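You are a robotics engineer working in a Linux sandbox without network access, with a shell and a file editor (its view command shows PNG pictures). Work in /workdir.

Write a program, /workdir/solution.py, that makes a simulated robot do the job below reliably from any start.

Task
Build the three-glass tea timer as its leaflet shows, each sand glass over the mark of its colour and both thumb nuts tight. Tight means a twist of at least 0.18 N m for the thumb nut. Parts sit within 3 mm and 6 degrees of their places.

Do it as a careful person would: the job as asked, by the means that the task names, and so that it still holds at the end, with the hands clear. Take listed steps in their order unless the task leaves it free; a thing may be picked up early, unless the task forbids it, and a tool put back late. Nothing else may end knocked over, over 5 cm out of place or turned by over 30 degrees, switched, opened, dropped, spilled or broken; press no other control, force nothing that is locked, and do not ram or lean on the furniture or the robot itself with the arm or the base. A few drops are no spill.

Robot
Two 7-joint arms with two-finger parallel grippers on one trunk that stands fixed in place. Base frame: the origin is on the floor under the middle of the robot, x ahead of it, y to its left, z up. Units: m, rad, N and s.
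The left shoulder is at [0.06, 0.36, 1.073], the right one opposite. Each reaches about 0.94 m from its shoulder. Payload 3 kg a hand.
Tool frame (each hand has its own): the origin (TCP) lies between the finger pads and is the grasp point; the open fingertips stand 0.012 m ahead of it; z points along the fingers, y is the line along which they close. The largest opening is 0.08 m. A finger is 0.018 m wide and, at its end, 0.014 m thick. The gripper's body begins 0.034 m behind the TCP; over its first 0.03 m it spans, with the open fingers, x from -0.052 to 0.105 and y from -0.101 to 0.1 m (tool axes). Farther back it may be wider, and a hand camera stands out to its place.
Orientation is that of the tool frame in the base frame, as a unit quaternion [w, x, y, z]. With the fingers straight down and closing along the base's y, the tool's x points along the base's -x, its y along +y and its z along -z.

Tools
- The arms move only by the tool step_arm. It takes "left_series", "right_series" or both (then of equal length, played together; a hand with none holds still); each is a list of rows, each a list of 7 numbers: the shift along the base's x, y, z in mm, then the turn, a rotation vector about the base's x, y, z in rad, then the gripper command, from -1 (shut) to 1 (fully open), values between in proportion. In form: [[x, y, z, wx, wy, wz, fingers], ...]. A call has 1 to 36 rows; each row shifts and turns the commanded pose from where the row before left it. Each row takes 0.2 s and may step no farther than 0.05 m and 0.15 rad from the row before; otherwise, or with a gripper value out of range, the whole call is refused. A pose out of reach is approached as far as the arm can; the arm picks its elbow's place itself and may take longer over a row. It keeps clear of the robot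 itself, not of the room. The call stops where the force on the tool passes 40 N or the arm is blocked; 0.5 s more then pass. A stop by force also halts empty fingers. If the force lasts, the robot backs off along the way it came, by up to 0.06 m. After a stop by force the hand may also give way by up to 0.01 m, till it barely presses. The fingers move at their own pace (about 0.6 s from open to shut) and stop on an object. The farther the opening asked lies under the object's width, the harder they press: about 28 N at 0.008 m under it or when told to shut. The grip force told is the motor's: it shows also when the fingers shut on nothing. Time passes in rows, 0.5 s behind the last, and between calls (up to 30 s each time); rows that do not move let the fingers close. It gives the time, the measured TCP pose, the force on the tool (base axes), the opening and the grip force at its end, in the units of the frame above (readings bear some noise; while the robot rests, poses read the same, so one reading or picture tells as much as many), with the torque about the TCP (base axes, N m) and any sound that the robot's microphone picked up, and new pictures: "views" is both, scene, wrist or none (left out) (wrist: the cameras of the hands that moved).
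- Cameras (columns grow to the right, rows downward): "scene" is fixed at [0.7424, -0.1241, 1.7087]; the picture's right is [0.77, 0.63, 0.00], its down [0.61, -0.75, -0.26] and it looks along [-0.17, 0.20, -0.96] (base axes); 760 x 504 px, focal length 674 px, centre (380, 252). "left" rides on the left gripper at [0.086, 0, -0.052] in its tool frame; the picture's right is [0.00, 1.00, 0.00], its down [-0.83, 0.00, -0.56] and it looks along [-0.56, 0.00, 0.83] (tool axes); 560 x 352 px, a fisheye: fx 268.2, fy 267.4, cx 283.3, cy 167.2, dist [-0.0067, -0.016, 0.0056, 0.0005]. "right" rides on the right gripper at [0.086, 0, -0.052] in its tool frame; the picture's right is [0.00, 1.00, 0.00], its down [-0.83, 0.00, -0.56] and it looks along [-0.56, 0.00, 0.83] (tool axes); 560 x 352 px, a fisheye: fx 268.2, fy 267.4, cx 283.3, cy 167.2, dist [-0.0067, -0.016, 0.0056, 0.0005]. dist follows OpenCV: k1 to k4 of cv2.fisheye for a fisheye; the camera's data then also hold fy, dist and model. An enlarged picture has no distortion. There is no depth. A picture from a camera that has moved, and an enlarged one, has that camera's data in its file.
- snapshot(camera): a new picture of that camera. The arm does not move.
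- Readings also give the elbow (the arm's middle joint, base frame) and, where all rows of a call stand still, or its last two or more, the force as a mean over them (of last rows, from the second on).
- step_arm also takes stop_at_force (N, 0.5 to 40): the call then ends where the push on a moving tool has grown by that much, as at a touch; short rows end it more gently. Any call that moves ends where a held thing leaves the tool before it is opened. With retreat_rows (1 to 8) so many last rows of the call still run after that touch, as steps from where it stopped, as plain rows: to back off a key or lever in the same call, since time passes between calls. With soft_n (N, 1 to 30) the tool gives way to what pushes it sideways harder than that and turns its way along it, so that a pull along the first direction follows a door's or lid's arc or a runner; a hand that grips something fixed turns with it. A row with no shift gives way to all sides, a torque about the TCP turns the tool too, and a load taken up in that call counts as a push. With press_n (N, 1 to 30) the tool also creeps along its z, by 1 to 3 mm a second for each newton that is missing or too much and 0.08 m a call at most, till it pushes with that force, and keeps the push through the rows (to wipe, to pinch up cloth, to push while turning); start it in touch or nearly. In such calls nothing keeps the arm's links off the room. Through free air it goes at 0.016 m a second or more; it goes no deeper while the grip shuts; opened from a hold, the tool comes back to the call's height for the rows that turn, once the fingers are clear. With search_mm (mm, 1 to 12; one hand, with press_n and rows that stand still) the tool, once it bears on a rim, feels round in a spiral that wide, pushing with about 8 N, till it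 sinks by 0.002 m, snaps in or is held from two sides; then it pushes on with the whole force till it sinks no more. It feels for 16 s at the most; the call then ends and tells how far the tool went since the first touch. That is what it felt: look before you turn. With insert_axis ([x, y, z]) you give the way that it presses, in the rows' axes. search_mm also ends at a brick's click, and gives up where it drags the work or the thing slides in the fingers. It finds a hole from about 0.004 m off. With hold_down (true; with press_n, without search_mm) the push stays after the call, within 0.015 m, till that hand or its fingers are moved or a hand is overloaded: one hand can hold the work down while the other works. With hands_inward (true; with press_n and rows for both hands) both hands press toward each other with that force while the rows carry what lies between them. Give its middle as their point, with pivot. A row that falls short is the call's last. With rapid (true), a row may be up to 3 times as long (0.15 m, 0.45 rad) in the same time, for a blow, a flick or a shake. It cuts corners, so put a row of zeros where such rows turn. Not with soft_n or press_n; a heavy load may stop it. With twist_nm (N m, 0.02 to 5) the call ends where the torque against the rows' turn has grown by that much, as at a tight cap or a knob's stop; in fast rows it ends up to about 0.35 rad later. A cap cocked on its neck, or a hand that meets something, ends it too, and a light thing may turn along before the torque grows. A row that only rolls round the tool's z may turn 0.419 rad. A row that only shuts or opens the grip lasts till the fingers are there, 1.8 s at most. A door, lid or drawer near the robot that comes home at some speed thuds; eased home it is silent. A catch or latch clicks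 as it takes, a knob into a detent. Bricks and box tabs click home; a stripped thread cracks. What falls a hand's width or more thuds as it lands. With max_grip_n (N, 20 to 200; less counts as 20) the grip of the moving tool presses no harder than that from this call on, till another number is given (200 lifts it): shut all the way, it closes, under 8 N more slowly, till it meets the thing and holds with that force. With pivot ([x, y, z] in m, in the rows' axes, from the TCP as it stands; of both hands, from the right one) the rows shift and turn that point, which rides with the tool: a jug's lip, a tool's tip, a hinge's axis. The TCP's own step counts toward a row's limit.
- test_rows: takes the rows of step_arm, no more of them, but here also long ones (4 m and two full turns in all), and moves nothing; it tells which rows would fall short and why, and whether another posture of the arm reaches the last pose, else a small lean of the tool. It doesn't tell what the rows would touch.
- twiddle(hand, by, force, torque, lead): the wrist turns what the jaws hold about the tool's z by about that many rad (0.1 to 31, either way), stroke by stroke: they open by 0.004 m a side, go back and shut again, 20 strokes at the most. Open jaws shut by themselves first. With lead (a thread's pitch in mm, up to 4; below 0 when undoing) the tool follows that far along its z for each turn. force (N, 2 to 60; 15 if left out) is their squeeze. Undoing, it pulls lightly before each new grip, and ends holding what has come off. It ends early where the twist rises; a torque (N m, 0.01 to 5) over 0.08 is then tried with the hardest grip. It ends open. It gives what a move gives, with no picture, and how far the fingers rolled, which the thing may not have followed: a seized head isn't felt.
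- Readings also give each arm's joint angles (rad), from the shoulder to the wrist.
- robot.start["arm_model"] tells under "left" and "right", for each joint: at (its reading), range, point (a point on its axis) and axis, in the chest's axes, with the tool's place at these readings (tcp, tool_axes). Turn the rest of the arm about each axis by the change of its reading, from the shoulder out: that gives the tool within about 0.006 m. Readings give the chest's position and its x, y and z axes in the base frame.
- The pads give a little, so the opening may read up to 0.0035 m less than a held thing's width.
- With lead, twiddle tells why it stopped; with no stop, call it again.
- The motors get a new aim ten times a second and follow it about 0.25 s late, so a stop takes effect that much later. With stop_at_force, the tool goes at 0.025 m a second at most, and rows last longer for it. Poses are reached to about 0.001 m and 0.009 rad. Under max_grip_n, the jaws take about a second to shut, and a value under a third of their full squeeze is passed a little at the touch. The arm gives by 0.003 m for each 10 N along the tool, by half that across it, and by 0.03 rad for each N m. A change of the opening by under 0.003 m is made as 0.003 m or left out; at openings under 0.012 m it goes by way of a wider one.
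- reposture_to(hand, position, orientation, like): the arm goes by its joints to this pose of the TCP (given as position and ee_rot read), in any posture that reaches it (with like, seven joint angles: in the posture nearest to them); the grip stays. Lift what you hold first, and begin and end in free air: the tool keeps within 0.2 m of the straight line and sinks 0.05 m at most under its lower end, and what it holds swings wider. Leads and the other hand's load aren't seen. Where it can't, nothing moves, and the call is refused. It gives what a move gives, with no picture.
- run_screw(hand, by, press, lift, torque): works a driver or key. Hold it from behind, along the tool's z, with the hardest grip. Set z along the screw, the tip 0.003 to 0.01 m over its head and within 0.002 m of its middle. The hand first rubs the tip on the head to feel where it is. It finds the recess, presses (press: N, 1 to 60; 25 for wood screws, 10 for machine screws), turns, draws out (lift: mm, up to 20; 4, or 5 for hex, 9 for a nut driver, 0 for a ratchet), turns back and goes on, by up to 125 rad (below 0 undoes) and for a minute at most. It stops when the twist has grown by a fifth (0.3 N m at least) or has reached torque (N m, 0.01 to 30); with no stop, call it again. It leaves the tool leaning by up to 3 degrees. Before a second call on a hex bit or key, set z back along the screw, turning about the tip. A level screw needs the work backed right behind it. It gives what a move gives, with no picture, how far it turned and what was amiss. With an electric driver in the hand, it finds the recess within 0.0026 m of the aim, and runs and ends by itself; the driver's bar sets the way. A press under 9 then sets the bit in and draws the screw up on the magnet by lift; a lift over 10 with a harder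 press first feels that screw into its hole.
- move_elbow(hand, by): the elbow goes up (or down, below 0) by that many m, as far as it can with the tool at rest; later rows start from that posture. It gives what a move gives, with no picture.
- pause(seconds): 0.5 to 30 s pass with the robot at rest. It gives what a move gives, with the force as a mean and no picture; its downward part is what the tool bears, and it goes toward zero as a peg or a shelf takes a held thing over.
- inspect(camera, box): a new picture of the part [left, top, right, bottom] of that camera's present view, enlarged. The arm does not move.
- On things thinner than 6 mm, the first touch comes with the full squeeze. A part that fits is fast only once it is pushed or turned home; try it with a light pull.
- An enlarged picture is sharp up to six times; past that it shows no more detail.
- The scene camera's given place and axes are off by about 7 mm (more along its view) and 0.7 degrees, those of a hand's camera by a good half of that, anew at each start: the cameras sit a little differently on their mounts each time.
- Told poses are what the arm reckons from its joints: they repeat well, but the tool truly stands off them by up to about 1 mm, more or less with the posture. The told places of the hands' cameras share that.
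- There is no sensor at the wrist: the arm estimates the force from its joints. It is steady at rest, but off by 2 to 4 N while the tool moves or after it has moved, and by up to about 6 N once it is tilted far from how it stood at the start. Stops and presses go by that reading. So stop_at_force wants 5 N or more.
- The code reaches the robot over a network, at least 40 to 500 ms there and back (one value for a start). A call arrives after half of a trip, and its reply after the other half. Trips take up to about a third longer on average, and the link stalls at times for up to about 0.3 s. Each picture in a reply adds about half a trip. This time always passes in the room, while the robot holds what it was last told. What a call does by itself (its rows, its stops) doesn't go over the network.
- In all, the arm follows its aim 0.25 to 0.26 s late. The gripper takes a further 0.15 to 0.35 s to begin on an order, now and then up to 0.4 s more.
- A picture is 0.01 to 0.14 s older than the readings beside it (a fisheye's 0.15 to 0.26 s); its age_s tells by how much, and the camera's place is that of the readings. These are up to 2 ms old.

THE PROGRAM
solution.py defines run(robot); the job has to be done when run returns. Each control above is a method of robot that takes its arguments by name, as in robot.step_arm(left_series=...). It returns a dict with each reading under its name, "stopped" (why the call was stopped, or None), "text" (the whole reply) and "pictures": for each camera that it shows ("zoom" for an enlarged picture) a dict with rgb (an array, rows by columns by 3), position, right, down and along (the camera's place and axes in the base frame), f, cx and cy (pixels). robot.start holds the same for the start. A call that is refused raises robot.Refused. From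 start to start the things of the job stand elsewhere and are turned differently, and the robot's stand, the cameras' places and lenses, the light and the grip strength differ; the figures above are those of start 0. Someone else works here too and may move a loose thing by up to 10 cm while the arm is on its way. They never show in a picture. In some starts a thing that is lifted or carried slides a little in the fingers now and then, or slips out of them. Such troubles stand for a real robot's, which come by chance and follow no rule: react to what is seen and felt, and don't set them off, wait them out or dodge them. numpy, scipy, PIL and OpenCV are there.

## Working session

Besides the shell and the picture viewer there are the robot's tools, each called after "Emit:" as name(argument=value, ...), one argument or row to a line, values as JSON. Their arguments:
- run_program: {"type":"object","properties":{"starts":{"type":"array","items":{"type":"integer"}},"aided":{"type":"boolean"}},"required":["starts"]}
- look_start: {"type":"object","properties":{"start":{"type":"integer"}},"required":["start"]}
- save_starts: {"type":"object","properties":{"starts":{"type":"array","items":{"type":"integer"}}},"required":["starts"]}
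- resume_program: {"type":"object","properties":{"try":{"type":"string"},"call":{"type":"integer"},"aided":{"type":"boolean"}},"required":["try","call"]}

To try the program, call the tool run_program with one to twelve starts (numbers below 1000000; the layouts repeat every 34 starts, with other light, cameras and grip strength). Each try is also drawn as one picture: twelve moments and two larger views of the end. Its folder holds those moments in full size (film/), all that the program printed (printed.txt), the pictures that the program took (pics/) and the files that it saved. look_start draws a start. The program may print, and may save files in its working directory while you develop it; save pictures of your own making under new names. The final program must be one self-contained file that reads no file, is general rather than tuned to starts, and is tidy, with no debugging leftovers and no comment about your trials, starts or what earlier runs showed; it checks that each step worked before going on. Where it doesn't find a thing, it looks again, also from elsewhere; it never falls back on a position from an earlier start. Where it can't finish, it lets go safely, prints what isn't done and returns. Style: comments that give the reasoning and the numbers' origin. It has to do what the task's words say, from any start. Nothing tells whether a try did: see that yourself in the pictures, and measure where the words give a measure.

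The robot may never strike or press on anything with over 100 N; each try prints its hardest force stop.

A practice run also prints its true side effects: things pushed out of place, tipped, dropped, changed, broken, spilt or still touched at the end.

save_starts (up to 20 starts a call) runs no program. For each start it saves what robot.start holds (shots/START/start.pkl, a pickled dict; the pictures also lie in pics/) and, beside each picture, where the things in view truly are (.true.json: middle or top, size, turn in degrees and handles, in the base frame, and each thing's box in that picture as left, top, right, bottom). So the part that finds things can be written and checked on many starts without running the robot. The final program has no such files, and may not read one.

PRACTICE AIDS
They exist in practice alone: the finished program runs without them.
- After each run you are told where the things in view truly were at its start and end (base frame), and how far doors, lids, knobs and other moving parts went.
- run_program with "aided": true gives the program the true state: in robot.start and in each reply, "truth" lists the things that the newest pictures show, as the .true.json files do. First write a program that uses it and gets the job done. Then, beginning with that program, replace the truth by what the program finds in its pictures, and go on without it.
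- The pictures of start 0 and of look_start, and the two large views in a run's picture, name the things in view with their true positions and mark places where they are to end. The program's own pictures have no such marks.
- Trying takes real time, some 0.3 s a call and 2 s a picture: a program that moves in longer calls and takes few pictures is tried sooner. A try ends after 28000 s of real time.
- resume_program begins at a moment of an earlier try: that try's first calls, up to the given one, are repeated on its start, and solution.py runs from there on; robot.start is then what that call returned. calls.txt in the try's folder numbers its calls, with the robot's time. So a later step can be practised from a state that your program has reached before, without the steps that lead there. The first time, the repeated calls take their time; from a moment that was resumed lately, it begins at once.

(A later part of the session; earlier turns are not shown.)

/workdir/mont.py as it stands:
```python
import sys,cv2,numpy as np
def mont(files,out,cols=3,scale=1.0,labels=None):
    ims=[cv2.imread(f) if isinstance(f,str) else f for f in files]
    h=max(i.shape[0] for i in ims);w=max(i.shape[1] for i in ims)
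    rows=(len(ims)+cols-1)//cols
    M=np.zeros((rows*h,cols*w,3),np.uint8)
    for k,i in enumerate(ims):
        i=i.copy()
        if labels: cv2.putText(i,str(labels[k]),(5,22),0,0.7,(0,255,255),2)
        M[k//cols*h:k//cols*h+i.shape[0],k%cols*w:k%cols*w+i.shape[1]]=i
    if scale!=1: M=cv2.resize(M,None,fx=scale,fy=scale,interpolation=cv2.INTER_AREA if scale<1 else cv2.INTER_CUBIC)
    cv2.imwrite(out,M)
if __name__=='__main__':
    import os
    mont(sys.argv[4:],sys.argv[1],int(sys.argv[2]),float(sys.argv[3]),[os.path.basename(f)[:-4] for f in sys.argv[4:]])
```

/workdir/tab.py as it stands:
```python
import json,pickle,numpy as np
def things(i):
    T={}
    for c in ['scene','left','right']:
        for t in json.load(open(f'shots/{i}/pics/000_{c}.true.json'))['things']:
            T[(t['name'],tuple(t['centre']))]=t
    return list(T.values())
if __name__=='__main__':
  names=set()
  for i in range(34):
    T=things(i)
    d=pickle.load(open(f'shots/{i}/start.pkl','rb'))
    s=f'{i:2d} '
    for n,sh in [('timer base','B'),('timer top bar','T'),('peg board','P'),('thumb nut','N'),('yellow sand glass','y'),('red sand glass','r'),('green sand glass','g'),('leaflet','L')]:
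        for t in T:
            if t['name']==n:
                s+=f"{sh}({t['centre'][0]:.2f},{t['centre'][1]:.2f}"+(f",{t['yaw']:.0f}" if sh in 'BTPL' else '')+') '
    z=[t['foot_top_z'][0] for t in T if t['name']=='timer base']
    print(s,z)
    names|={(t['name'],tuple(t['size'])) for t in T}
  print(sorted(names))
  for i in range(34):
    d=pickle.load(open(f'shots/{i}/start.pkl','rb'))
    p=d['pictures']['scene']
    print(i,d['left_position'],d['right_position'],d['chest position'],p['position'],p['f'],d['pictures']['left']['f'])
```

View /workdir/tmp/a.png

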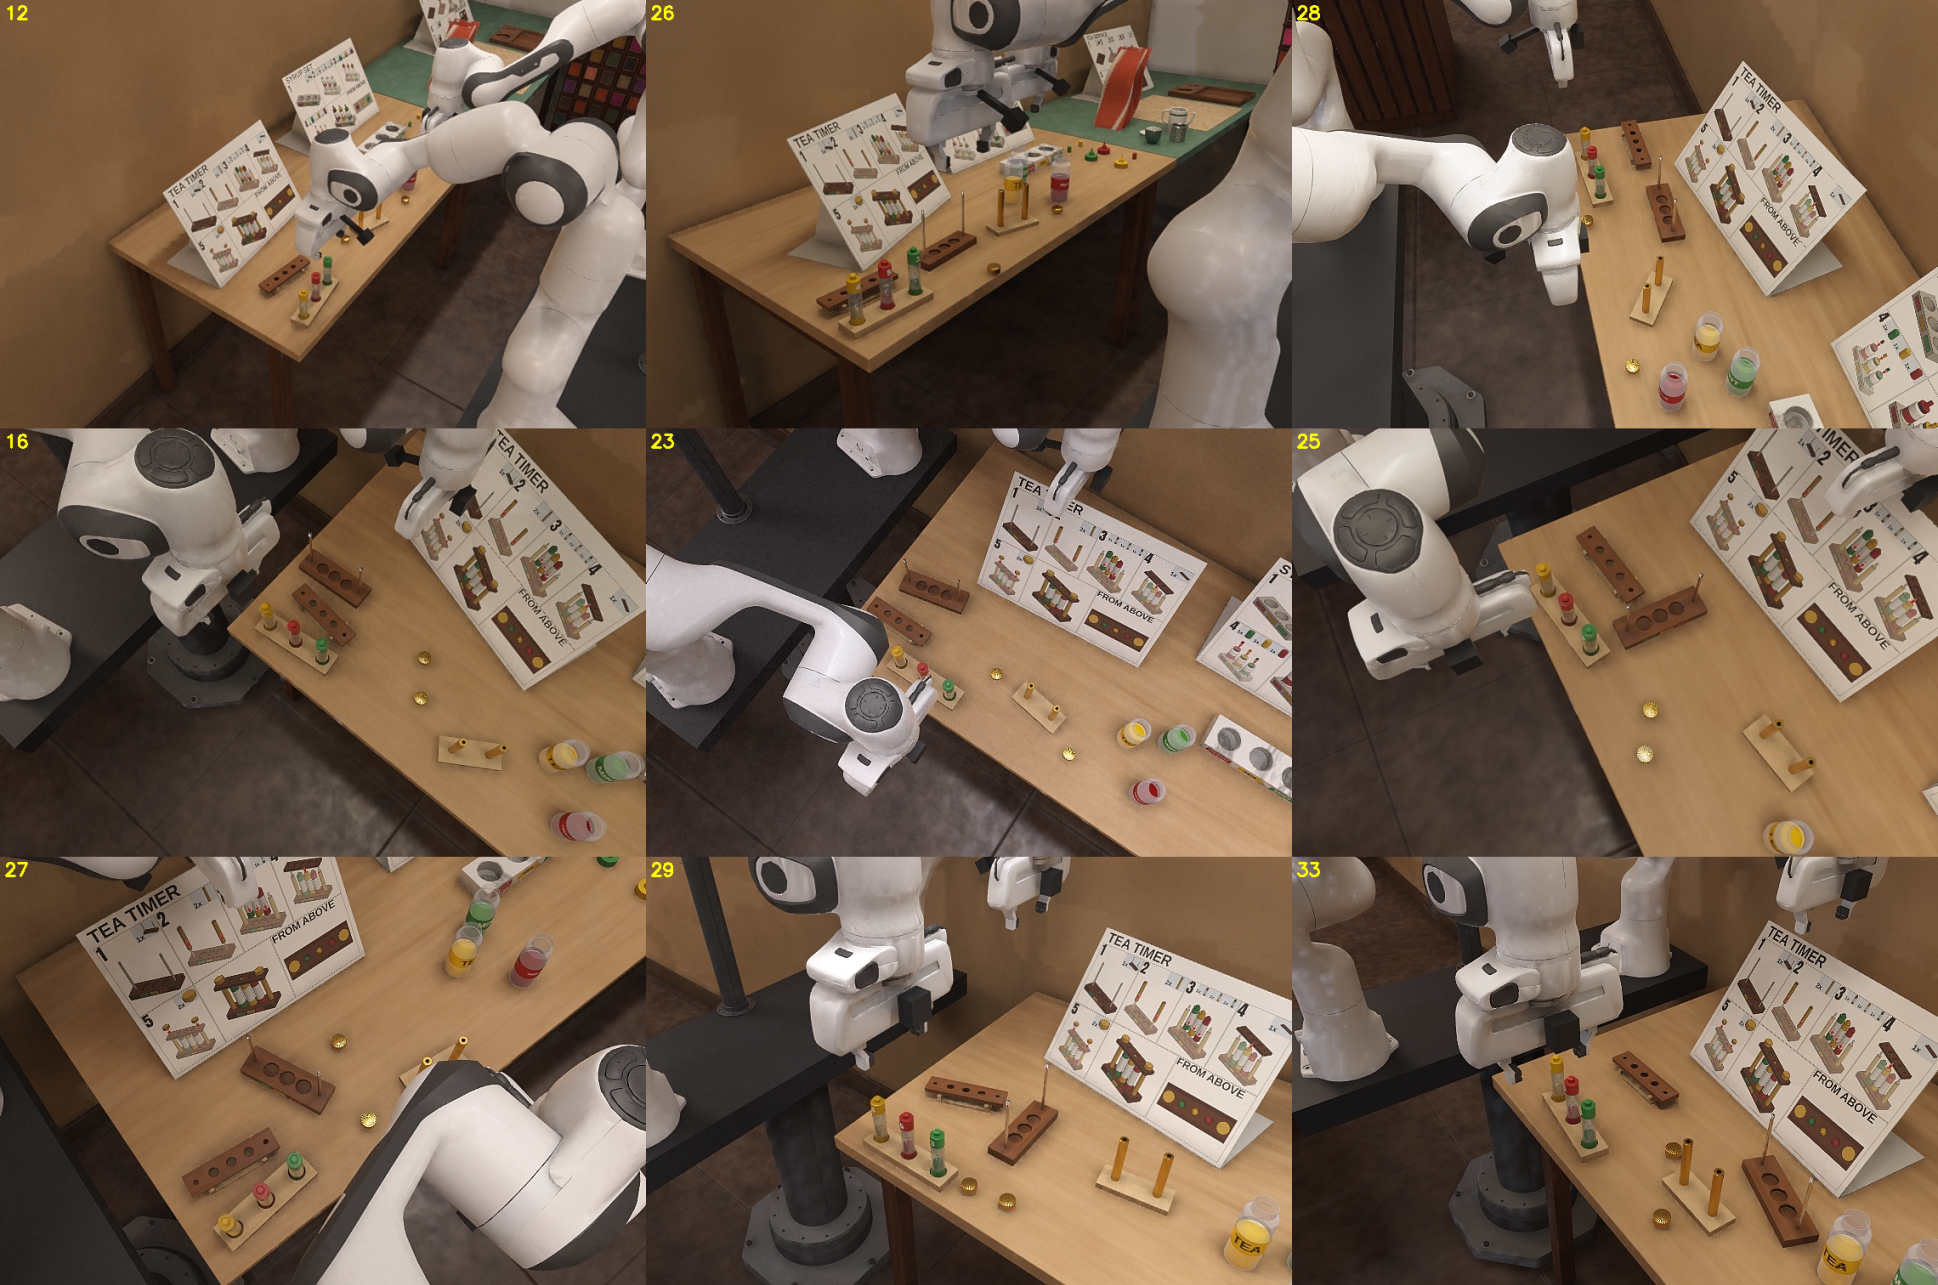

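```bash
cd /workdir; cat > solution.py <<'E'
import numpy as np, cv2
def run(robot):
    def sv(r,n,k='zoom'):
        p=r['pictures'][k]
        cv2.imwrite(n+'.png',p['rgb'][:,:,::-1])
        print(n,{a:(b if a!='rgb' else b.shape) for a,b in p.items()})
    r=robot.inspect(camera='scene',box=[470,80,760,400]); sv(r,'leaf'); print(r['text']); print(r.keys())
    r=robot.inspect(camera='scene',box=[480,100,640,240]); sv(r,'leaf1')
    r=robot.inspect(camera='scene',box=[600,130,760,280]); sv(r,'leaf2')
    r=robot.inspect(camera='scene',box=[470,180,620,320]); sv(r,'leaf3')
    r=robot.inspect(camera='scene',box=[530,280,690,450]); sv(r,'base')
    r=robot.inspect(camera='scene',box=[280,220,400,360]); sv(r,'glass')
    r=robot.inspect(camera='scene',box=[370,220,500,330]); sv(r,'bar')
    r=robot.inspect(camera='scene',box=[450,330,590,480]); sv(r,'pill')
    r=robot.inspect(camera='scene',box=[370,290,450,380]); sv(r,'nut')
    print(robot.start.get('truth'))
    print([a for a in dir(robot) if not a.startswith('_')])
E
```

```text
(no output)
```

Emit:
run_program(
  starts=[1],
  aided=true,
)

```text
start 1: the program ran to its end; ended at 1 s after 9 calls; force stops 0; side effects: none; picture: runs/003_start1/film.png
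truly, at the start (base frame, m): timer base middle [0.779, 0.166, 0.793], turned 178.0 degrees; green sand glass middle [0.498, -0.02, 0.787], turned -4.0 degrees; yellow sand glass middle [0.367, -0.012, 0.787], turned -4.0 degrees; red sand glass middle [0.432, -0.016, 0.787], turned -4.0 degrees; timer pillar middle [0.734, 0.037, 0.787], turned -4.0 degrees; timer pillar middle [0.804, 0.032, 0.787], turned -4.0 degrees; timer top bar middle [0.44, 0.169, 0.751], turned 20.0 degrees; thumb nut middle [0.58, -0.016, 0.738], turned -99.0 degrees; thumb nut middle [0.513, 0.087, 0.738], turned 154.0 degrees; leaflet middle [0.62, 0.366, 0.863], turned -7.0 degrees; peg board middle [0.769, 0.035, 0.747], turned -4.0 degrees; ribbed rest middle [0.44, 0.169, 0.738], turned 20.0 degrees; sand glass rack middle [0.432, -0.016, 0.738], turned -4.0 degrees
truly, at the end (base frame, m): timer base middle [0.779, 0.166, 0.793], turned 178.0 degrees; green sand glass middle [0.498, -0.02, 0.787], turned -4.0 degrees; yellow sand glass middle [0.367, -0.012, 0.787], turned -4.0 degrees; red sand glass middle [0.432, -0.016, 0.787], turned -4.0 degrees; timer pillar middle [0.734, 0.037, 0.787], turned -4.0 degrees; timer pillar middle [0.804, 0.032, 0.787], turned -4.0 degrees; timer top bar middle [0.44, 0.169, 0.751], turned 20.0 degrees; thumb nut middle [0.58, -0.016, 0.738], turned -99.0 degrees; thumb nut middle [0.513, 0.087, 0.738], turned 154.0 degrees; leaflet middle [0.62, 0.366, 0.863], turned -7.0 degrees; peg board middle [0.769, 0.035, 0.747], turned -4.0 degrees; ribbed rest middle [0.44, 0.169, 0.738], turned 20.0 degrees; sand glass rack middle [0.432, -0.016, 0.738], turned -4.0 degrees
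7128,  0.5061, -0.4856]), 'f': 3172.3, 'cx': 128.0, 'cy': 146.6, 'age_s': 0.086, 'rgb': (504, 760, 3)}
pill {'position': array([ 1.1713, -0.4456,  1.3182]), 'right': array([0.5789, 0.8154, 0.    ]), 'down': array([ 0.396 , -0.2811, -0.8742]), 'along': array([-0.7128,  0.5061, -0.4856]), 'f': 2326.3, 'cx': -90.4, 'cy': -262.1, 'age_s': 0.093, 'rgb': (504, 760, 3)}
nut {'position': array([ 1.1713, -0.4456,  1.3182]), 'right': array([0.5789, 0.8154, 0.    ]), 'down': array([ 0.396 , -0.2811, -0.8742]), 'along': array([-0.7128,  0.5061, -0.4856]), 'f': 3877.2, 'cx': 212.0, 'cy': -212.8, 'age_s': 0.034, 'rgb': (504, 760, 3)}
[{'name': 'timer base', 'centre': [0.779, 0.166, 0.793], 'size': [0.16, 0.054, 0.126], 'yaw': 178.0, 'tilt': 0, 'foot_top_z': [0.73, 0.856]}, {'name': 'green sand glass', 'centre': [0.498, -0.02, 0.787], 'size': [0.024, 0.024, 0.105], 'yaw': -4.0, 'tilt': 0, 'foot_top_z': [0.735, 0.84]}, {'name': 'yellow sand glass', 'centre': [0.367, -0.012, 0.787], 'size': [0.024, 0.024, 0.105], 'yaw': -4.0, 'tilt': 0, 'foot_top_z': [0.735, 0.84]}, {'name': 'red sand glass', 'centre': [0.432, -0.016, 0.787], 'size': [0.024, 0.024, 0.105], 'yaw': -4.0, 'tilt': 0, 'foot_top_z': [0.735, 0.84]}, {'name': 'timer pillar', 'centre': [0.734, 0.037, 0.787], 'size': [0.015, 0.014, 0.09], 'yaw': -4.0, 'tilt': 0, 'foot_top_z': [0.742, 0.832]}, {'name': 'timer pillar', 'centre': [0.804, 0.032, 0.787], 'size': [0.015, 0.014, 0.09], 'yaw': -4.0, 'tilt': 0, 'foot_top_z': [0.742, 0.832]}, {'name': 'timer top bar', 'centre': [0.44, 0.169, 0.751], 'size': [0.16, 0.04, 0.01], 'yaw': 20.0, 'tilt': 0, 'foot_top_z': [0.746, 0.756]}, {'name': 'thumb nut', 'centre': [0.58, -0.016, 0.738], 'size': [0.027, 0.027, 0.016], 'yaw': -99.0, 'tilt': 0, 'foot_top_z': [0.73, 0.746]}, {'name': 'thumb nut',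 'centre': [0.513, 0.087, 0.738], 'size': [0.027, 0.027, 0.016], 'yaw': 154.0, 'tilt': 0, 'foot_top_z': [0.73, 0.746]}, {'name': 'leaflet', 'centre': [0.62, 0.366, 0.863], 'size': [0.42, 0.193, 0.265], 'yaw': -7.0, 'tilt': 0, 'foot_top_z': [0.73, 0.995]}, {'name': 'peg board', 'centre': [0.769, 0.035, 0.747], 'size': [0.12, 0.05, 0.034], 'yaw': -4.0, 'tilt': 0, 'foot_top_z': [0.73, 0.764]}, {'name': 'ribbed rest', 'centre': [0.44, 0.169, 0.738], 'size': [0.11, 0.05, 0.016], 'yaw': 20.0, 'tilt': 0, 'foot_top_z': [0.73, 0.746]}, {'name': 'sand glass rack', 'centre': [0.432, -0.016, 0.738], 'size': [0.18, 0.05, 0.016], 'yaw': -4.0, 'tilt': 0, 'foot_top_z': [0.73, 0.746]}]
['Refused', 'start']
```

```bash
cd /workdir; ls runs/003_start1 runs/003_start1/*/; cat runs/003_start1/calls.txt; head -c 1500 runs/003_start1/printed.txt; cd runs/003_start1; python3 ../../mont.py ../../tmp/a.png 2 1 leaf.png leaf1.png leaf2.png leaf3.png;  python3 ../../mont.py ../../tmp/b.png 2 1 base.png glass.png bar.png pill.png nut.png
```

```text
runs/003_start1:
bar.png
base.png
calls.txt
film
film.png
glass.png
leaf.png
leaf1.png
leaf2.png
leaf3.png
nut.png
pics
pill.png
printed.txt
solution.py

runs/003_start1/film/:
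00_0s.png
01_0s.png
02_0s.png
03_0s.png
04_0s.png
05_0s.png
06_1s.png
07_1s.png
08_1s.png
09_1s.png
10_1s.png
11_1s.png

runs/003_start1/pics/:
000_left.json
000_left.png
000_right.json
000_right.png
000_scene.json
000_scene.png
001_zoom.json
001_zoom.png
002_zoom.json
002_zoom.png
003_zoom.json
003_zoom.png
004_zoom.json
004_zoom.png
005_zoom.json
005_zoom.png
006_zoom.json
006_zoom.png
007_zoom.json
007_zoom.png
008_zoom.json
008_zoom.png
009_zoom.json
009_zoom.png
1 0.1 s inspect
2 0.2 s inspect
3 0.3 s inspect
4 0.5 s inspect
5 0.6 s inspect
6 0.8 s inspect
7 0.9 s inspect
8 1.1 s inspect
9 1.2 s inspect
leaf {'position': array([ 1.1713, -0.4456,  1.3182]), 'right': array([0.5789, 0.8154, 0.    ]), 'down': array([ 0.396 , -0.2811, -0.8742]), 'along': array([-0.7128,  0.5061, -0.4856]), 'f': 1090.5, 'cx': 161.5, 'cy': 270.9, 'age_s': 0.034, 'rgb': (504, 760, 3)}
1.57 times; it has an f, cx and cy of its own
dict_keys(['stopped', 'text', '1.57 times; it has an f, cx and cy of its own', 'truth', 'pictures'])
leaf1 {'position': array([ 1.1713, -0.4456,  1.3182]), 'right': array([0.5789, 0.8154, 0.    ]), 'down': array([ 0.396 , -0.2811, -0.8742]), 'along': array([-0.7128,  0.5061, -0.4856]), 'f': 2492.5, 'cx': -268.0, 'cy': 547.2, 'age_s': 0.041, 'rgb': (504, 760, 3)}
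leaf2 {'position': array([ 1.1713, -0.4456,  1.3182]), 'right': array([0.5789, 0.8154, 0.    ]), 'down': array([ 0.396 , -0.2811, -0.8742]), 'along': array([-0.7128,  0.5061, -0.4856]), 'f': 2326.3, 'cx': -516.8, 'cy': 409.9, 'age_s': 0.048, 'rgb': (504, 760, 3)}
leaf3 {'position': array([ 1.1713, -0.4456,  1.3182]), 'right': array([0.5789, 0.8154, 0.    ]), 'down': array([ 0.396 , -0.2811, -0.8742]), 'along': array([-0.7128,  0.5061, -0.4856]), 'f': 2492.5, 'cx': -214.0, 'cy': 259.2, 'age_s': 0.065, 'rgb': (504, 760, 3)}
base {'position': array([ 1.1713, -0.4456,  1.3182]), 'right': array([0.5789, 0.8154, 0.    ]), 'down': array([ 0.396 , -0.2811, -0.8742]), 'along': array([-0.7128,  0.5061, -0.4856]), 'f': 2052.7, 'cx': -301.9, 'cy': -83.0, 'age_s': 0.062, 'rgb': (504, 760, 3)}
glass {'position': array([ 1.1713, -
```

View /workdir/tmp/a.png

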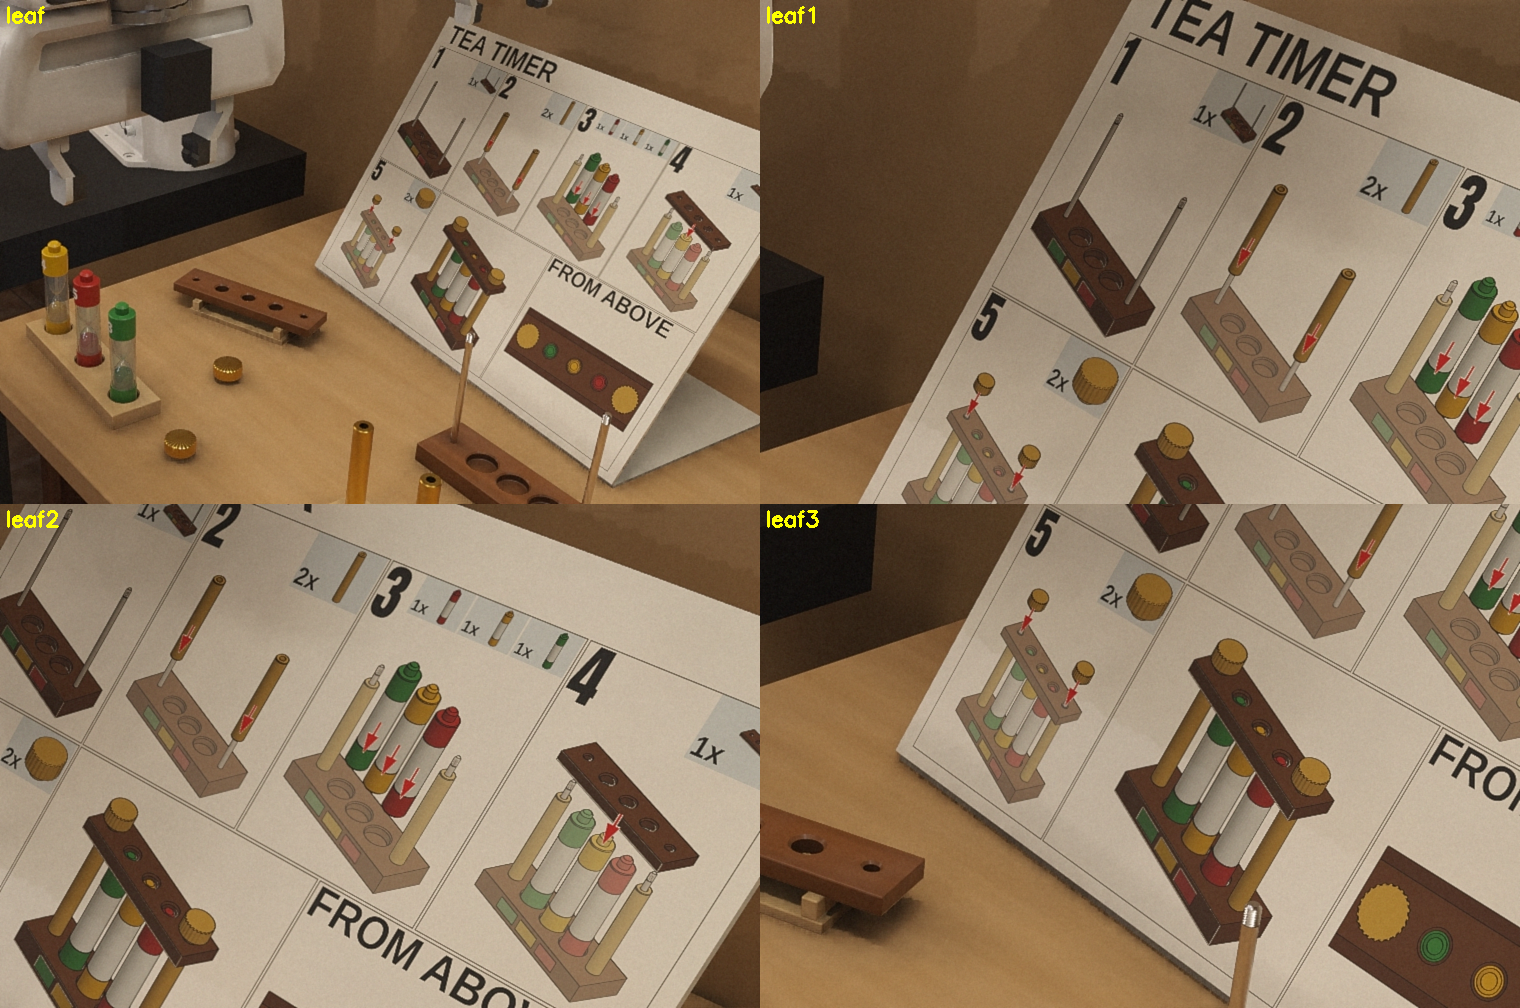

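View /workdir/tmp/b.png

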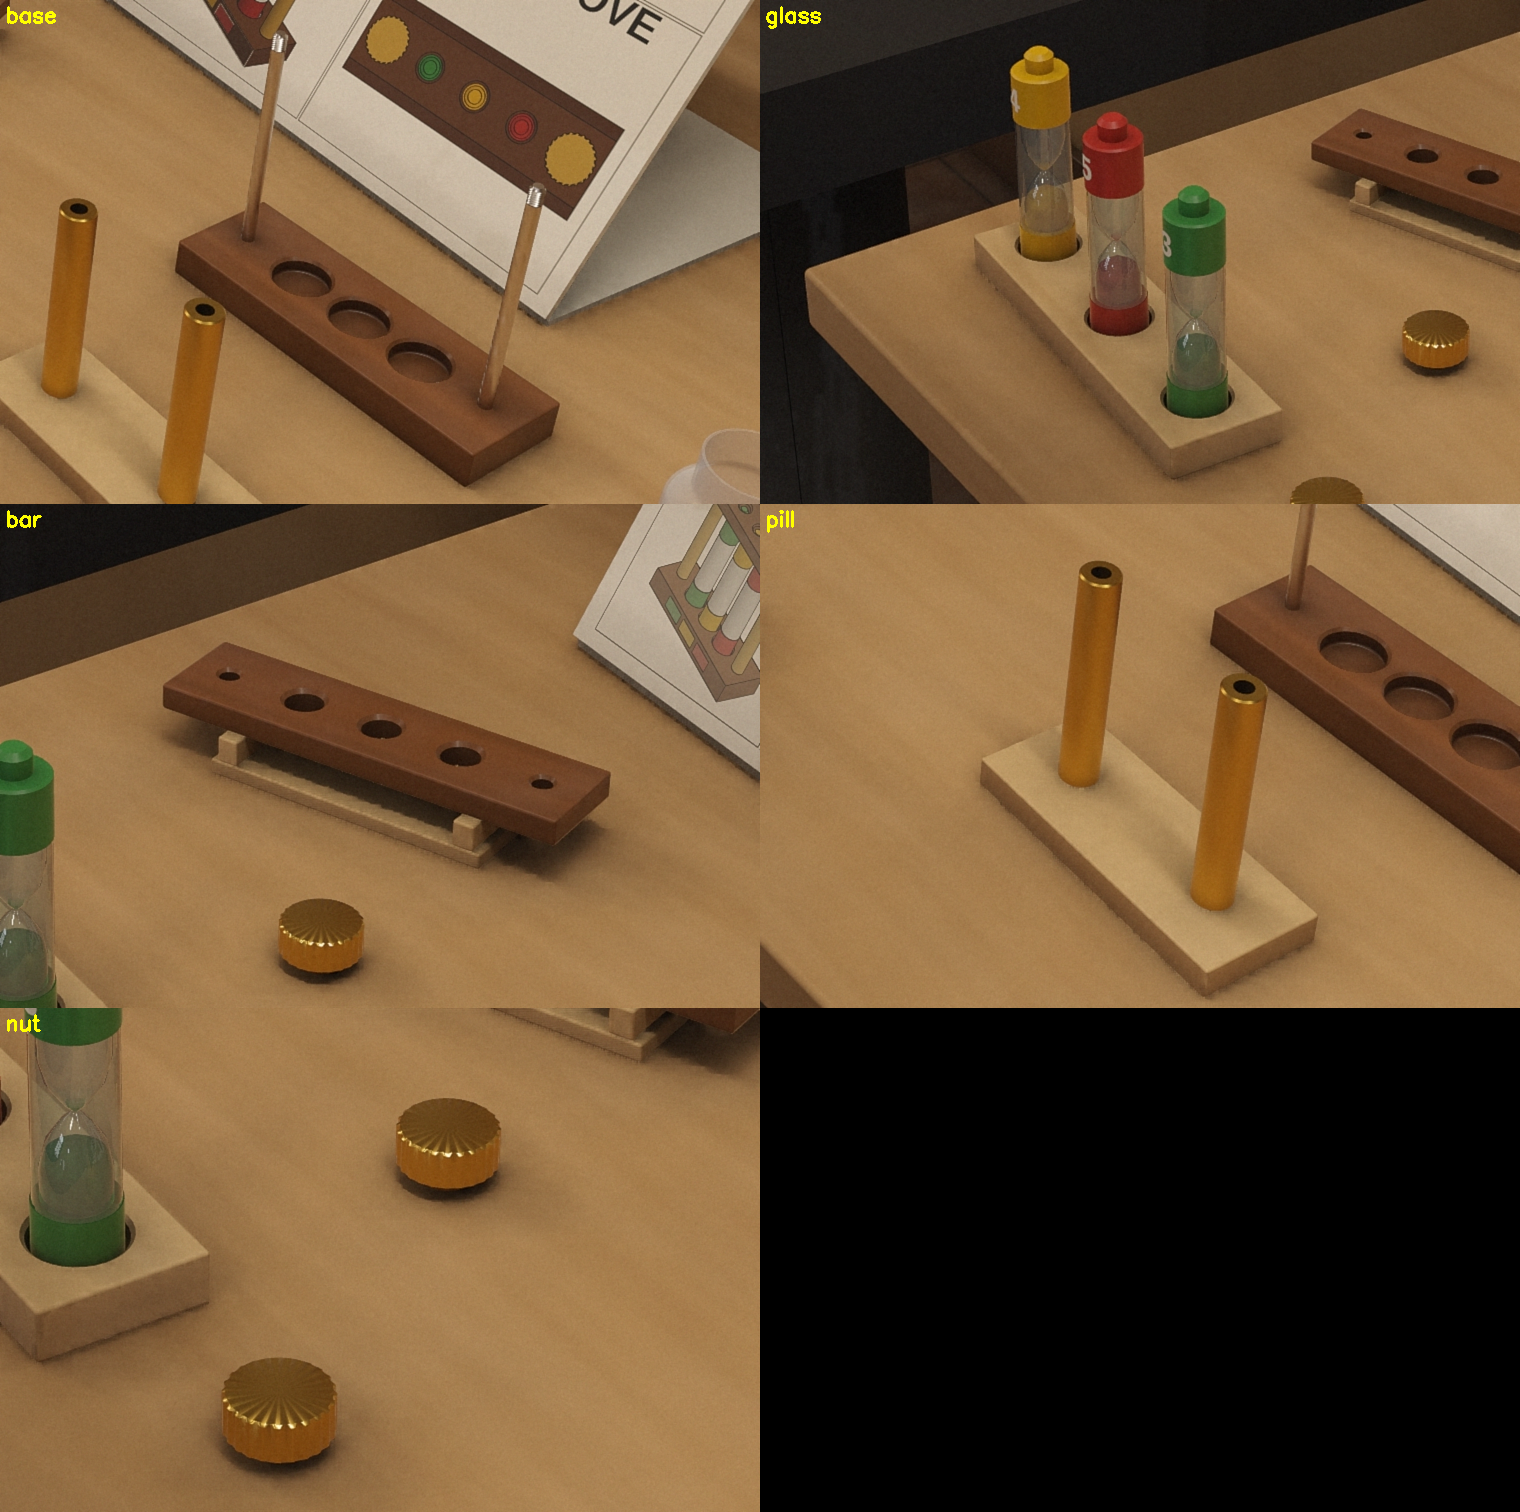

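```bash
cd /workdir; cat > tab2.py <<'E'
from tab import *
# horizontal distance from nearest shoulder
def dist(p): return [np.hypot(p[0]-0.06,p[1]-s) for s in (0.36,-0.36)]
for i in range(34):
    T=things(i); s=f'{i:2d} '
    for t in T:
        if t['name']=='timer base':
            a=np.radians(t['yaw']); u=np.array([np.cos(a),np.sin(a)])*0.062
            c=np.array(t['centre'][:2])
            s+='rods L%.2f/%.2f R%.2f/%.2f '%(dist(c+u)[0],dist(c-u)[0],dist(c+u)[1],dist(c-u)[1])
    for n in ['timer pillar','thumb nut']:
        for t in T:
            if t['name']==n: s+=n[6:9]+' %.3f/%.3f '%tuple(dist(t['centre']))
    for t in T:
        if 'bottle' in t['name']: s+=' b(%.2f,%.2f)'%tuple(t['centre'][:2])
    print(s)
E
python3 tab2.py
cat > solution.py <<'E'
import numpy as np, cv2
from scipy.spatial.transform import Rotation as Rot
def run(robot):
    st={'r':robot.start}
    def pose(h):
        r=st['r']; q=r[h+'_ee_rot']
        return np.array(r[h+'_position']),Rot.from_quat([q[1],q[2],q[3],q[0]])
    def go(h,p,R,g=1,**k):
        p0,R0=pose(h); d=np.array(p)-p0; w=(R*R0.inv()).as_rotvec()
        n=int(max(1,np.ceil(np.linalg.norm(d)/0.04),np.ceil(np.linalg.norm(w)/0.12)))
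        rows=[list(d/n*1000)+list(w/n)+[g]]*n
        r=robot.step_arm(**{h+'_series':[[float(a) for a in x] for x in rows]},**k); st['r']=r
        p1,R1=pose(h)
        print('go',r['t'],r['stopped'],'err',np.round((p1-p)*1000,2),np.round((R1*R.inv()).as_rotvec(),4),r[h+'_wrist_force'],r[h+'_joint angles'])
        return r
    def down(yaw): return Rot.from_euler('z',yaw,degrees=True)*Rot.from_quat([0,1,0,0])
    def sv(r,n,k='zoom'):
        p=r['pictures'][k]
        cv2.imwrite(n+'.png',p['rgb'][:,:,::-1])
        print(n,{a:(b if a!='rgb' else b.shape) for a,b in p.items()})
    r=go('right',[0.62,-0.05,1.0],down(0),views='wrist'); print(r['text']); sv(r,'w0','right')
    r=go('right',[0.62,-0.05,1.0],down(0))
    r=go('right',[0.62,-0.05,1.0],down(0))
    r=robot.pause(seconds=1); print(r['text']); st['r']=r
    r=go('right',[0.64,0.018,0.89],down(0),views='wrist'); sv(r,'w1','right')
    r=robot.inspect(camera='right',box=[140,40,420,216]); sv(r,'z1'); print(r['text'])
    r=robot.inspect(camera='right',box=[0,0,280,176]); sv(r,'z2')
    r=robot.inspect(camera='right',box=[0,0,560,352]); sv(r,'z3')
    r=robot.inspect(camera='right',box=[100,230,220,330]); sv(r,'z4')
    r=go('right',[0.64,0.018,0.89],down(0),g=-1)
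    r=robot.pause(seconds=1); print(r['text']); st['r']=r
    r=robot.inspect(camera='right',box=[210,240,360,340]); sv(r,'z5')
    print(robot.test_rows(right_series=[[100,0,0,0,0,0,1],[100,0,0,0,0,0,1],[100,0,0,0,0,0,1]]))
E
```

```text
 0 rods L0.70/0.63 R0.65/0.71 pil 0.739/0.872 pil 0.798/0.938 nut 0.548/0.777 nut 0.625/0.552  b(0.92,0.10)
 1 rods L0.68/0.81 R0.84/0.94 pil 0.747/0.782 pil 0.813/0.841 nut 0.642/0.623 nut 0.529/0.636 
 2 rods L0.76/0.64 R0.66/0.62 pil 0.716/0.792 pil 0.781/0.851 nut 0.491/0.662 nut 0.605/0.672 
 3 rods L0.49/0.38 R0.68/0.60 pil 0.726/0.793 pil 0.797/0.839 nut 0.607/0.410 nut 0.677/0.665 
 4 rods L0.63/0.75 R0.71/0.76 pil 0.858/0.819 pil 0.928/0.870 nut 0.733/0.633 nut 0.792/0.688 
 5 rods L0.58/0.66 R0.75/0.70 pil 0.728/0.782 pil 0.791/0.844 nut 0.799/0.993 nut 0.815/0.777 
 6 rods L0.64/0.54 R0.79/0.68 pil 0.782/0.864 pil 0.826/0.934 nut 0.844/0.845 nut 0.741/0.723 
 7 rods L0.54/0.67 R0.69/0.77 pil 0.770/0.846 pil 0.840/0.890 nut 0.591/0.825 nut 0.716/0.906 
 8 rods L0.60/0.57 R0.61/0.71 pil 0.728/0.816 pil 0.789/0.881 nut 0.684/0.698 nut 0.589/0.788 
 9 rods L0.57/0.69 R0.70/0.79 pil 0.725/0.704 pil 0.759/0.775 nut 0.650/0.561 nut 0.859/0.821 
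10 rods L0.62/0.71 R0.69/0.65 pil 0.784/0.721 pil 0.850/0.776 nut 0.633/0.561 nut 0.719/0.851 
11 rods L0.61/0.68 R0.67/0.79 pil 0.778/0.676 pil 0.836/0.741 nut 0.665/0.560 nut 0.840/0.901 
12 rods L0.78/0.86 R0.83/0.79 pil 0.728/0.701 pil 0.747/0.651 nut 0.702/0.744 nut 0.819/0.587  b(0.66,-0.30) b(0.75,-0.22) b(0.79,-0.30)
13 rods L0.73/0.63 R0.68/0.70 pil 0.794/0.768 pil 0.862/0.822 nut 0.612/0.756 nut 0.709/0.842 
14 rods L0.78/0.66 R0.85/0.79 pil 0.820/0.740 pil 0.878/0.807 nut 0.966/0.874 nut 0.776/0.770 
15 rods L0.81/0.69 R0.94/0.84 pil 0.719/0.756 pil 0.769/0.825 nut 0.825/0.792 nut 0.661/0.608 
16 rods L0.33/0.44 R0.61/0.68 pil 0.816/0.853 pil 0.859/0.924 nut 0.635/0.797 nut 0.702/0.787 
17 rods L0.70/0.58 R0.72/0.63 pil 0.712/0.658 pil 0.782/0.693 nut 0.879/0.866 nut 0.726/0.861 
18 rods L0.71/0.62 R0.76/0.65 pil 0.800/0.901 pil 0.868/0.959 nut 0.817/0.779 nut 0.613/0.738 
19 rods L0.67/0.68 R0.70/0.82 pil 0.847/0.772 pil 0.905/0.839 nut 0.845/0.880 nut 0.771/0.731 
20 rods L0.66/0.75 R0.68/0.63 pil 0.819/0.763 pil 0.862/0.833 nut 0.597/0.610 nut 0.626/0.710 
21 rods L0.65/0.77 R0.72/0.83 pil 0.837/0.868 pil 0.901/0.932 nut 0.766/0.750 nut 0.828/0.781 
22 rods L0.71/0.82 R0.76/0.88 pil 0.879/0.843 pil 0.948/0.893 nut 0.633/0.681 nut 0.753/0.701 
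23 rods L0.37/0.45 R0.51/0.60 pil 0.722/0.727 pil 0.789/0.782 nut 0.648/0.659 nut 0.875/0.831 
24 rods L0.65/0.76 R0.63/0.73 pil 0.745/0.806 pil 0.796/0.874 nut 0.560/0.718 nut 0.608/0.791  b(0.92,0.05)
25 rods L0.52/0.58 R0.66/0.57 pil 0.754/0.854 pil 0.816/0.919 nut 0.787/0.714 nut 0.715/0.677 
26 rods L0.66/0.71 R0.83/0.76 pil 0.740/0.680 pil 0.763/0.634 nut 0.565/0.685 nut 0.810/0.576  b(0.75,-0.22) b(0.66,-0.30) b(0.79,-0.30)
27 rods L0.61/0.51 R0.62/0.66 pil 0.782/0.707 pil 0.846/0.768 nut 0.655/0.723 nut 0.693/0.604 
28 rods L0.76/0.73 R0.82/0.90 pil 0.766/0.708 pil 0.767/0.647 nut 0.571/0.726 nut 0.803/0.563  b(0.66,-0.30) b(0.75,-0.22) b(0.79,-0.30)
29 rods L0.66/0.61 R0.68/0.75 pil 0.802/0.861 pil 0.865/0.927 nut 0.773/0.691 nut 0.725/0.623 
30 rods L0.59/0.67 R0.72/0.67 pil 0.809/0.798 pil 0.879/0.837 nut 0.838/0.726 nut 0.757/0.850 
31 rods L0.68/0.56 R0.71/0.68 pil 0.826/0.737 pil 0.885/0.803 nut 0.744/0.674 nut 0.940/0.863 
32 rods L0.70/0.59 R0.72/0.72 pil 0.851/0.832 pil 0.894/0.902 nut 0.704/0.881 nut 0.647/0.847 
33 rods L0.72/0.84 R0.82/0.89 pil 0.730/0.710 pil 0.792/0.771 nut 0.658/0.671 nut 0.796/0.710 
```

Emit:
run_program(
  starts=[0],
  aided=true,
)

```text
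start 0: the program ran to its end; ended at 11 s after 13 calls; force stops 0; side effects: none; picture: runs/004_start0/film.png
truly, at the start (base frame, m): timer base middle [0.623, 0.018, 0.793], turned -87.0 degrees; green sand glass middle [0.46, -0.039, 0.787], turned 0.0 degrees; yellow sand glass middle [0.328, -0.038, 0.787], turned 0.0 degrees; red sand glass middle [0.394, -0.039, 0.787], turned 0.0 degrees; timer pillar middle [0.768, 0.149, 0.787], turned 16.0 degrees; timer pillar middle [0.835, 0.168, 0.787], turned 16.0 degrees; timer top bar middle [0.441, 0.078, 0.751], turned -8.0 degrees; thumb nut middle [0.587, 0.211, 0.738], turned 86.0 degrees; thumb nut middle [0.523, -0.06, 0.738], turned -147.0 degrees; leaflet middle [0.592, 0.36, 0.863], turned 5.0 degrees; peg board middle [0.801, 0.159, 0.747], turned 16.0 degrees; ribbed rest middle [0.441, 0.078, 0.738], turned -8.0 degrees; small tea syrup bottle middle [0.92, 0.102, 0.79], turned 0.0 degrees
truly, at the end (base frame, m): timer base middle [0.623, 0.018, 0.793], turned -87.0 degrees; green sand glass middle [0.46, -0.039, 0.787], turned 0.0 degrees; yellow sand glass middle [0.328, -0.038, 0.787], turned 0.0 degrees; red sand glass middle [0.394, -0.039, 0.787], turned 0.0 degrees; timer pillar middle [0.768, 0.149, 0.787], turned 16.0 degrees; timer pillar middle [0.835, 0.168, 0.787], turned 16.0 degrees; timer top bar middle [0.441, 0.078, 0.751], turned -8.0 degrees; thumb nut middle [0.587, 0.211, 0.738], turned 86.0 degrees; thumb nut middle [0.523, -0.06, 0.738], turned -147.0 degrees; leaflet middle [0.592, 0.36, 0.863], turned 5.0 degrees; ribbed rest middle [0.441, 0.078, 0.738], turned -8.0 degrees; peg board middle [0.801, 0.159, 0.747], turned 16.0 degrees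; sand glass rack middle [0.394, -0.039, 0.738], turned 0.0 degrees; small tea syrup bottle middle [0.92, 0.102, 0.79], turned 0.0 degrees; small hibiscus syrup bottle middle [1.0, 0.012, 0.79], turned 0.0 degrees; small mint syrup bottle middle [1.0, 0.142, 0.79], turned 0.0 degrees
e last pose from here)', 'right hand would fall short': 'row 2, 3 (row 2: the arm is stretched; short by 0.066 m and 0.0 rad; no clear posture reaches the last pose from here)', 'truth': [{'name': 'timer base', 'centre': [0.623, 0.018, 0.793], 'size': [0.16, 0.054, 0.126], 'yaw': -87.0, 'tilt': 0, 'foot_top_z': [0.73, 0.856]}, {'name': 'green sand glass', 'centre': [0.46, -0.039, 0.787], 'size': [0.024, 0.024, 0.105], 'yaw': 0.0, 'tilt': 0, 'foot_top_z': [0.735, 0.84]}, {'name': 'yellow sand glass', 'centre': [0.328, -0.038, 0.787], 'size': [0.024, 0.024, 0.105], 'yaw': 0.0, 'tilt': 0, 'foot_top_z': [0.735, 0.84]}, {'name': 'red sand glass', 'centre': [0.394, -0.039, 0.787], 'size': [0.024, 0.024, 0.105], 'yaw': 0.0, 'tilt': 0, 'foot_top_z': [0.735, 0.84]}, {'name': 'timer pillar', 'centre': [0.768, 0.149, 0.787], 'size': [0.015, 0.014, 0.09], 'yaw': 16.0, 'tilt': 0, 'foot_top_z': [0.742, 0.832]}, {'name': 'timer pillar', 'centre': [0.835, 0.168, 0.787], 'size': [0.015, 0.014, 0.09], 'yaw': 16.0, 'tilt': 0, 'foot_top_z': [0.742, 0.832]}, {'name': 'timer top bar', 'centre': [0.441, 0.078, 0.751], 'size': [0.16, 0.04, 0.01], 'yaw': -8.0, 'tilt': 0, 'foot_top_z': [0.746, 0.756]}, {'name': 'thumb nut', 'centre': [0.587, 0.211, 0.738], 'size': [0.027, 0.027, 0.016], 'yaw': 86.0, 'tilt': 0, 'foot_top_z': [0.73, 0.746]}, {'name': 'thumb nut', 'centre': [0.523, -0.06, 0.738], 'size': [0.027, 0.027, 0.016], 'yaw': -147.0, 'tilt': 0, 'foot_top_z': [0.73, 0.746]}, {'name': 'leaflet', 'centre': [0.592,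 0.36, 0.863], 'size': [0.42, 0.193, 0.265], 'yaw': 5.0, 'tilt': 0, 'foot_top_z': [0.73, 0.995]}, {'name': 'ribbed rest', 'centre': [0.441, 0.078, 0.738], 'size': [0.11, 0.05, 0.016], 'yaw': -8.0, 'tilt': 0, 'foot_top_z': [0.73, 0.746]}, {'name': 'peg board', 'centre': [0.801, 0.159, 0.747], 'size': [0.12, 0.05, 0.034], 'yaw': 16.0, 'tilt': 0, 'foot_top_z': [0.73, 0.764]}, {'name': 'sand glass rack', 'centre': [0.394, -0.039, 0.738], 'size': [0.18, 0.05, 0.016], 'yaw': 0.0, 'tilt': 0, 'foot_top_z': [0.73, 0.746]}, {'name': 'small tea syrup bottle', 'centre': [0.92, 0.102, 0.79], 'size': [0.047, 0.047, 0.12], 'yaw': 0.0, 'tilt': 0, 'foot_top_z': [0.73, 0.85]}, {'name': 'small hibiscus syrup bottle', 'centre': [1.0, 0.012, 0.79], 'size': [0.047, 0.047, 0.12], 'yaw': 0.0, 'tilt': 0, 'foot_top_z': [0.73, 0.85]}, {'name': 'small mint syrup bottle', 'centre': [1.0, 0.142, 0.79], 'size': [0.047, 0.047, 0.12], 'yaw': 0.0, 'tilt': 0, 'foot_top_z': [0.73, 0.85]}], 'pictures': {}}
```

```bash
cd /workdir/runs/004_start0; cut -c1-420 printed.txt | grep -v '^left_' | head -80; python3 ../../mont.py ../../tmp/a.png 3 1 w0.png w1.png z1.png z2.png z3.png z4.png z5.png; cat pics/001*.json
```

```text
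go 1.8 None err [0.2 0.4 0.5] [-0.002  0.    -0.002] [-0.2, -1.1, 1.9] [0.335, 0.349, 0.192, 1.791, -0.079, 1.011, 0.56]
t: 1.8
right_position: [0.6202, -0.0496, 1.0005]
right_ee_rot: [0.0, 0.001, 1.0, -0.001]
right_wrist_force: [-0.2, -1.1, 1.9]
right_moment: [0.11, -0.09, -0.11]
right_width: 0.0799
right_grip_force: 0.1
right_joint angles: [0.335, 0.349, 0.192, 1.791, -0.079, 1.011, 0.56]
right_elbow: [0.2292, -0.2848, 1.3419]
right joints allow a turn about the tool's z of: [1.571, -4.712]
chest position: [0.0001, -0.0001, 1.0729]
chest axes: [[1.0, 0.0, 0.0], [0.0, 1.0, 0.0001], [0.0, -0.0001, 1.0]]
w0 {'position': array([ 0.5337, -0.0488,  1.052 ]), 'right': array([ 0.002 ,  1.    , -0.0011]), 'down': array([ 0.8268, -0.0009,  0.5624]), 'along': array([ 0.5625, -0.002 , -0.8268]), 'f': 268.2, 'cx': 283.3, 'cy': 167.2, 'fy': 267.4, 'dist': array([-0.0067, -0.016 ,  0.0056,  0.0005]), 'model': 'fisheye', 'age_s': 0.195, 'rgb': (352, 560, 3)}
go 2.7 None err [-0.6 -0.2 -0.7] [ 0.    -0.002 -0.002] [0.2, -1.0, 2.1] [0.332, 0.346, 0.192, 1.799, -0.077, 1.004, 0.557]
go 3.5 None err [0.2 0.7 0.7] [0.    0.    0.008] [-0.6, -0.9, 1.4] [0.332, 0.347, 0.194, 1.792, -0.079, 1.009, 0.548]
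t: 5.1
right_position: [0.62, -0.0494, 1.0004]
right_ee_rot: [0.001, -0.004, 1.0, 0.0]
right_wrist_force: [-0.6, -0.8, 1.5]
right_mean force: [-0.62, -0.79, 1.57]
right_moment: [0.08, -0.13, 0.01]
right_width: 0.0799
right_grip_force: 0.1
right_joint angles: [0.332, 0.347, 0.194, 1.794, -0.079, 1.007, 0.548]
right_elbow: [0.2279, -0.285, 1.3431]
chest position: [0.0001, 0.0, 1.0729]
chest axes: [[1.0, 0.0, 0.0], [0.0, 1.0, 0.0], [0.0, 0.0, 1.0]]
go 6.5 None err [ 0.8 -0.1  0. ] [-0.002  0.002 -0.002] [0.6, -1.1, 1.0] [0.428, 0.653, 0.178, 1.609, -0.138, 0.895, 0.66]
w1 {'position': array([0.5544, 0.0186, 0.9419]), 'right': array([ 1.2e-03,  1.0e+00, -6.0e-04]), 'down': array([ 8.281e-01, -8.000e-04,  5.605e-01]), 'along': array([ 0.5605, -0.0011, -0.8281]), 'f': 268.2, 'cx': 283.3, 'cy': 167.2, 'fy': 267.4, 'dist': array([-0.0067, -0.016 ,  0.0056,  0.0005]), 'model': 'fisheye', 'age_s': 0.218, 'rgb': (352, 560, 3)}
z1 {'position': array([0.554 , 0.0184, 0.9415]), 'right': array([5.e-04, 1.e+00, 4.e-04]), 'down': array([ 8.278e-01, -7.000e-04,  5.609e-01]), 'along': array([ 0.5609, -0.    , -0.8278]), 'f': 439.8, 'cx': 288.2, 'cy': 363.0, 'age_s': 0.192, 'rgb': (560, 560, 3)}
1.64 times; it has an f, cx and cy of its own
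z2 {'position': array([0.5541, 0.0183, 0.9416]), 'right': array([5.e-04, 1.e+00, 7.e-04]), 'down': array([ 0.8276, -0.0009,  0.5613]), 'along': array([ 5.613e-01,  4.000e-04, -8.276e-01]), 'f': 254.2, 'cx': 545.1, 'cy': 545.1, 'age_s': 0.216, 'rgb': (560, 560, 3)}
z3 {'position': array([0.5541, 0.0182, 0.9416]), 'right': array([5.e-04, 1.e+00, 9.e-04]), 'down': array([ 0.8275, -0.001 ,  0.5614]), 'along': array([ 5.614e-01,  5.000e-04, -8.275e-01]), 'f': 130.6, 'cx': 279.8, 'cy': 279.8, 'age_s': 0.197, 'rgb': (560, 560, 3)}
z4 {'position': array([0.5541, 0.0182, 0.9417]), 'right': array([5.e-04, 1.e+00, 1.e-03]), 'down': array([ 0.8274, -0.001 ,  0.5615]), 'along': array([ 5.614e-01,  5.000e-04, -8.274e-01]), 'f': 745.1, 'cx': 742.7, 'cy': -142.0, 'age_s': 0.201, 'rgb': (560, 560, 3)}
go 8.7 None err [-0.6 -0.7  0. ] [0.006 0.006 0.   ] [1.5, -1.1, 0.5] [0.422, 0.648, 0.182, 1.618, -0.133, 0.888, 0.653]
t: 10.2
right_position: [0.6394, 0.0173, 0.89]
right_ee_rot: [-0.003, 0.0, 1.0, 0.003]
right_wrist_force: [1.5, -1.1, 0.5]
right_mean force: [1.5, -1.09, 0.43]
right_moment: [0.06, 0.18, -0.08]
right_width: 0.0
right_grip_force: 19.9
right_joint angles: [0.422, 0.648, 0.182, 1.618, -0.133, 0.888, 0.653]
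right_elbow: [0.2871, -0.242, 1.276]
chest position: [0.0001, 0.0, 1.0729]
chest axes: [[1.0, 0.0, 0.0], [0.0, 1.0, 0.0], [0.0, 0.0, 1.0]]
z5 {'position': array([0.5533, 0.0173, 0.9421]), 'right': array([-7.0e-04,  1.0e+00,  6.5e-03]), 'down': array([ 0.8295, -0.003 ,  0.5585]), 'along': array([ 0.5585,  0.0058, -0.8294]), 'f': 822.0, 'cx': 273.1, 'cy': -159.1, 'age_s': 0.206, 'rgb': (560, 560, 3)}
{'stopped': None, 'text': 'right hand would fall short: row 2, 3 (row 2: the arm is stretched; short by 0.066 m and 0.0 rad; no clear posture reaches the last pose from here)', 'right hand would fall short': 'row 2, 3 (row 2: the arm is stretched; short by 0.066 m and 0.0 rad; no clear posture reaches the last pose from here)', 'truth': [{'name': 'timer base', 'centre': [0.623, 0.018, 0.793], 'size': [0.16, 0.054, 0.
{"position": [0.5337, -0.0488, 1.052], "right": [0.002, 1.0, -0.0011], "down": [0.8268, -0.0009, 0.5624], "along": [0.5625, -0.002, -0.8268], "f": 268.2, "cx": 283.3, "cy": 167.2, "fy": 267.4, "dist": [-0.0067, -0.016, 0.0056, 0.0005], "model": "fisheye", "age_s": 0.195}
```

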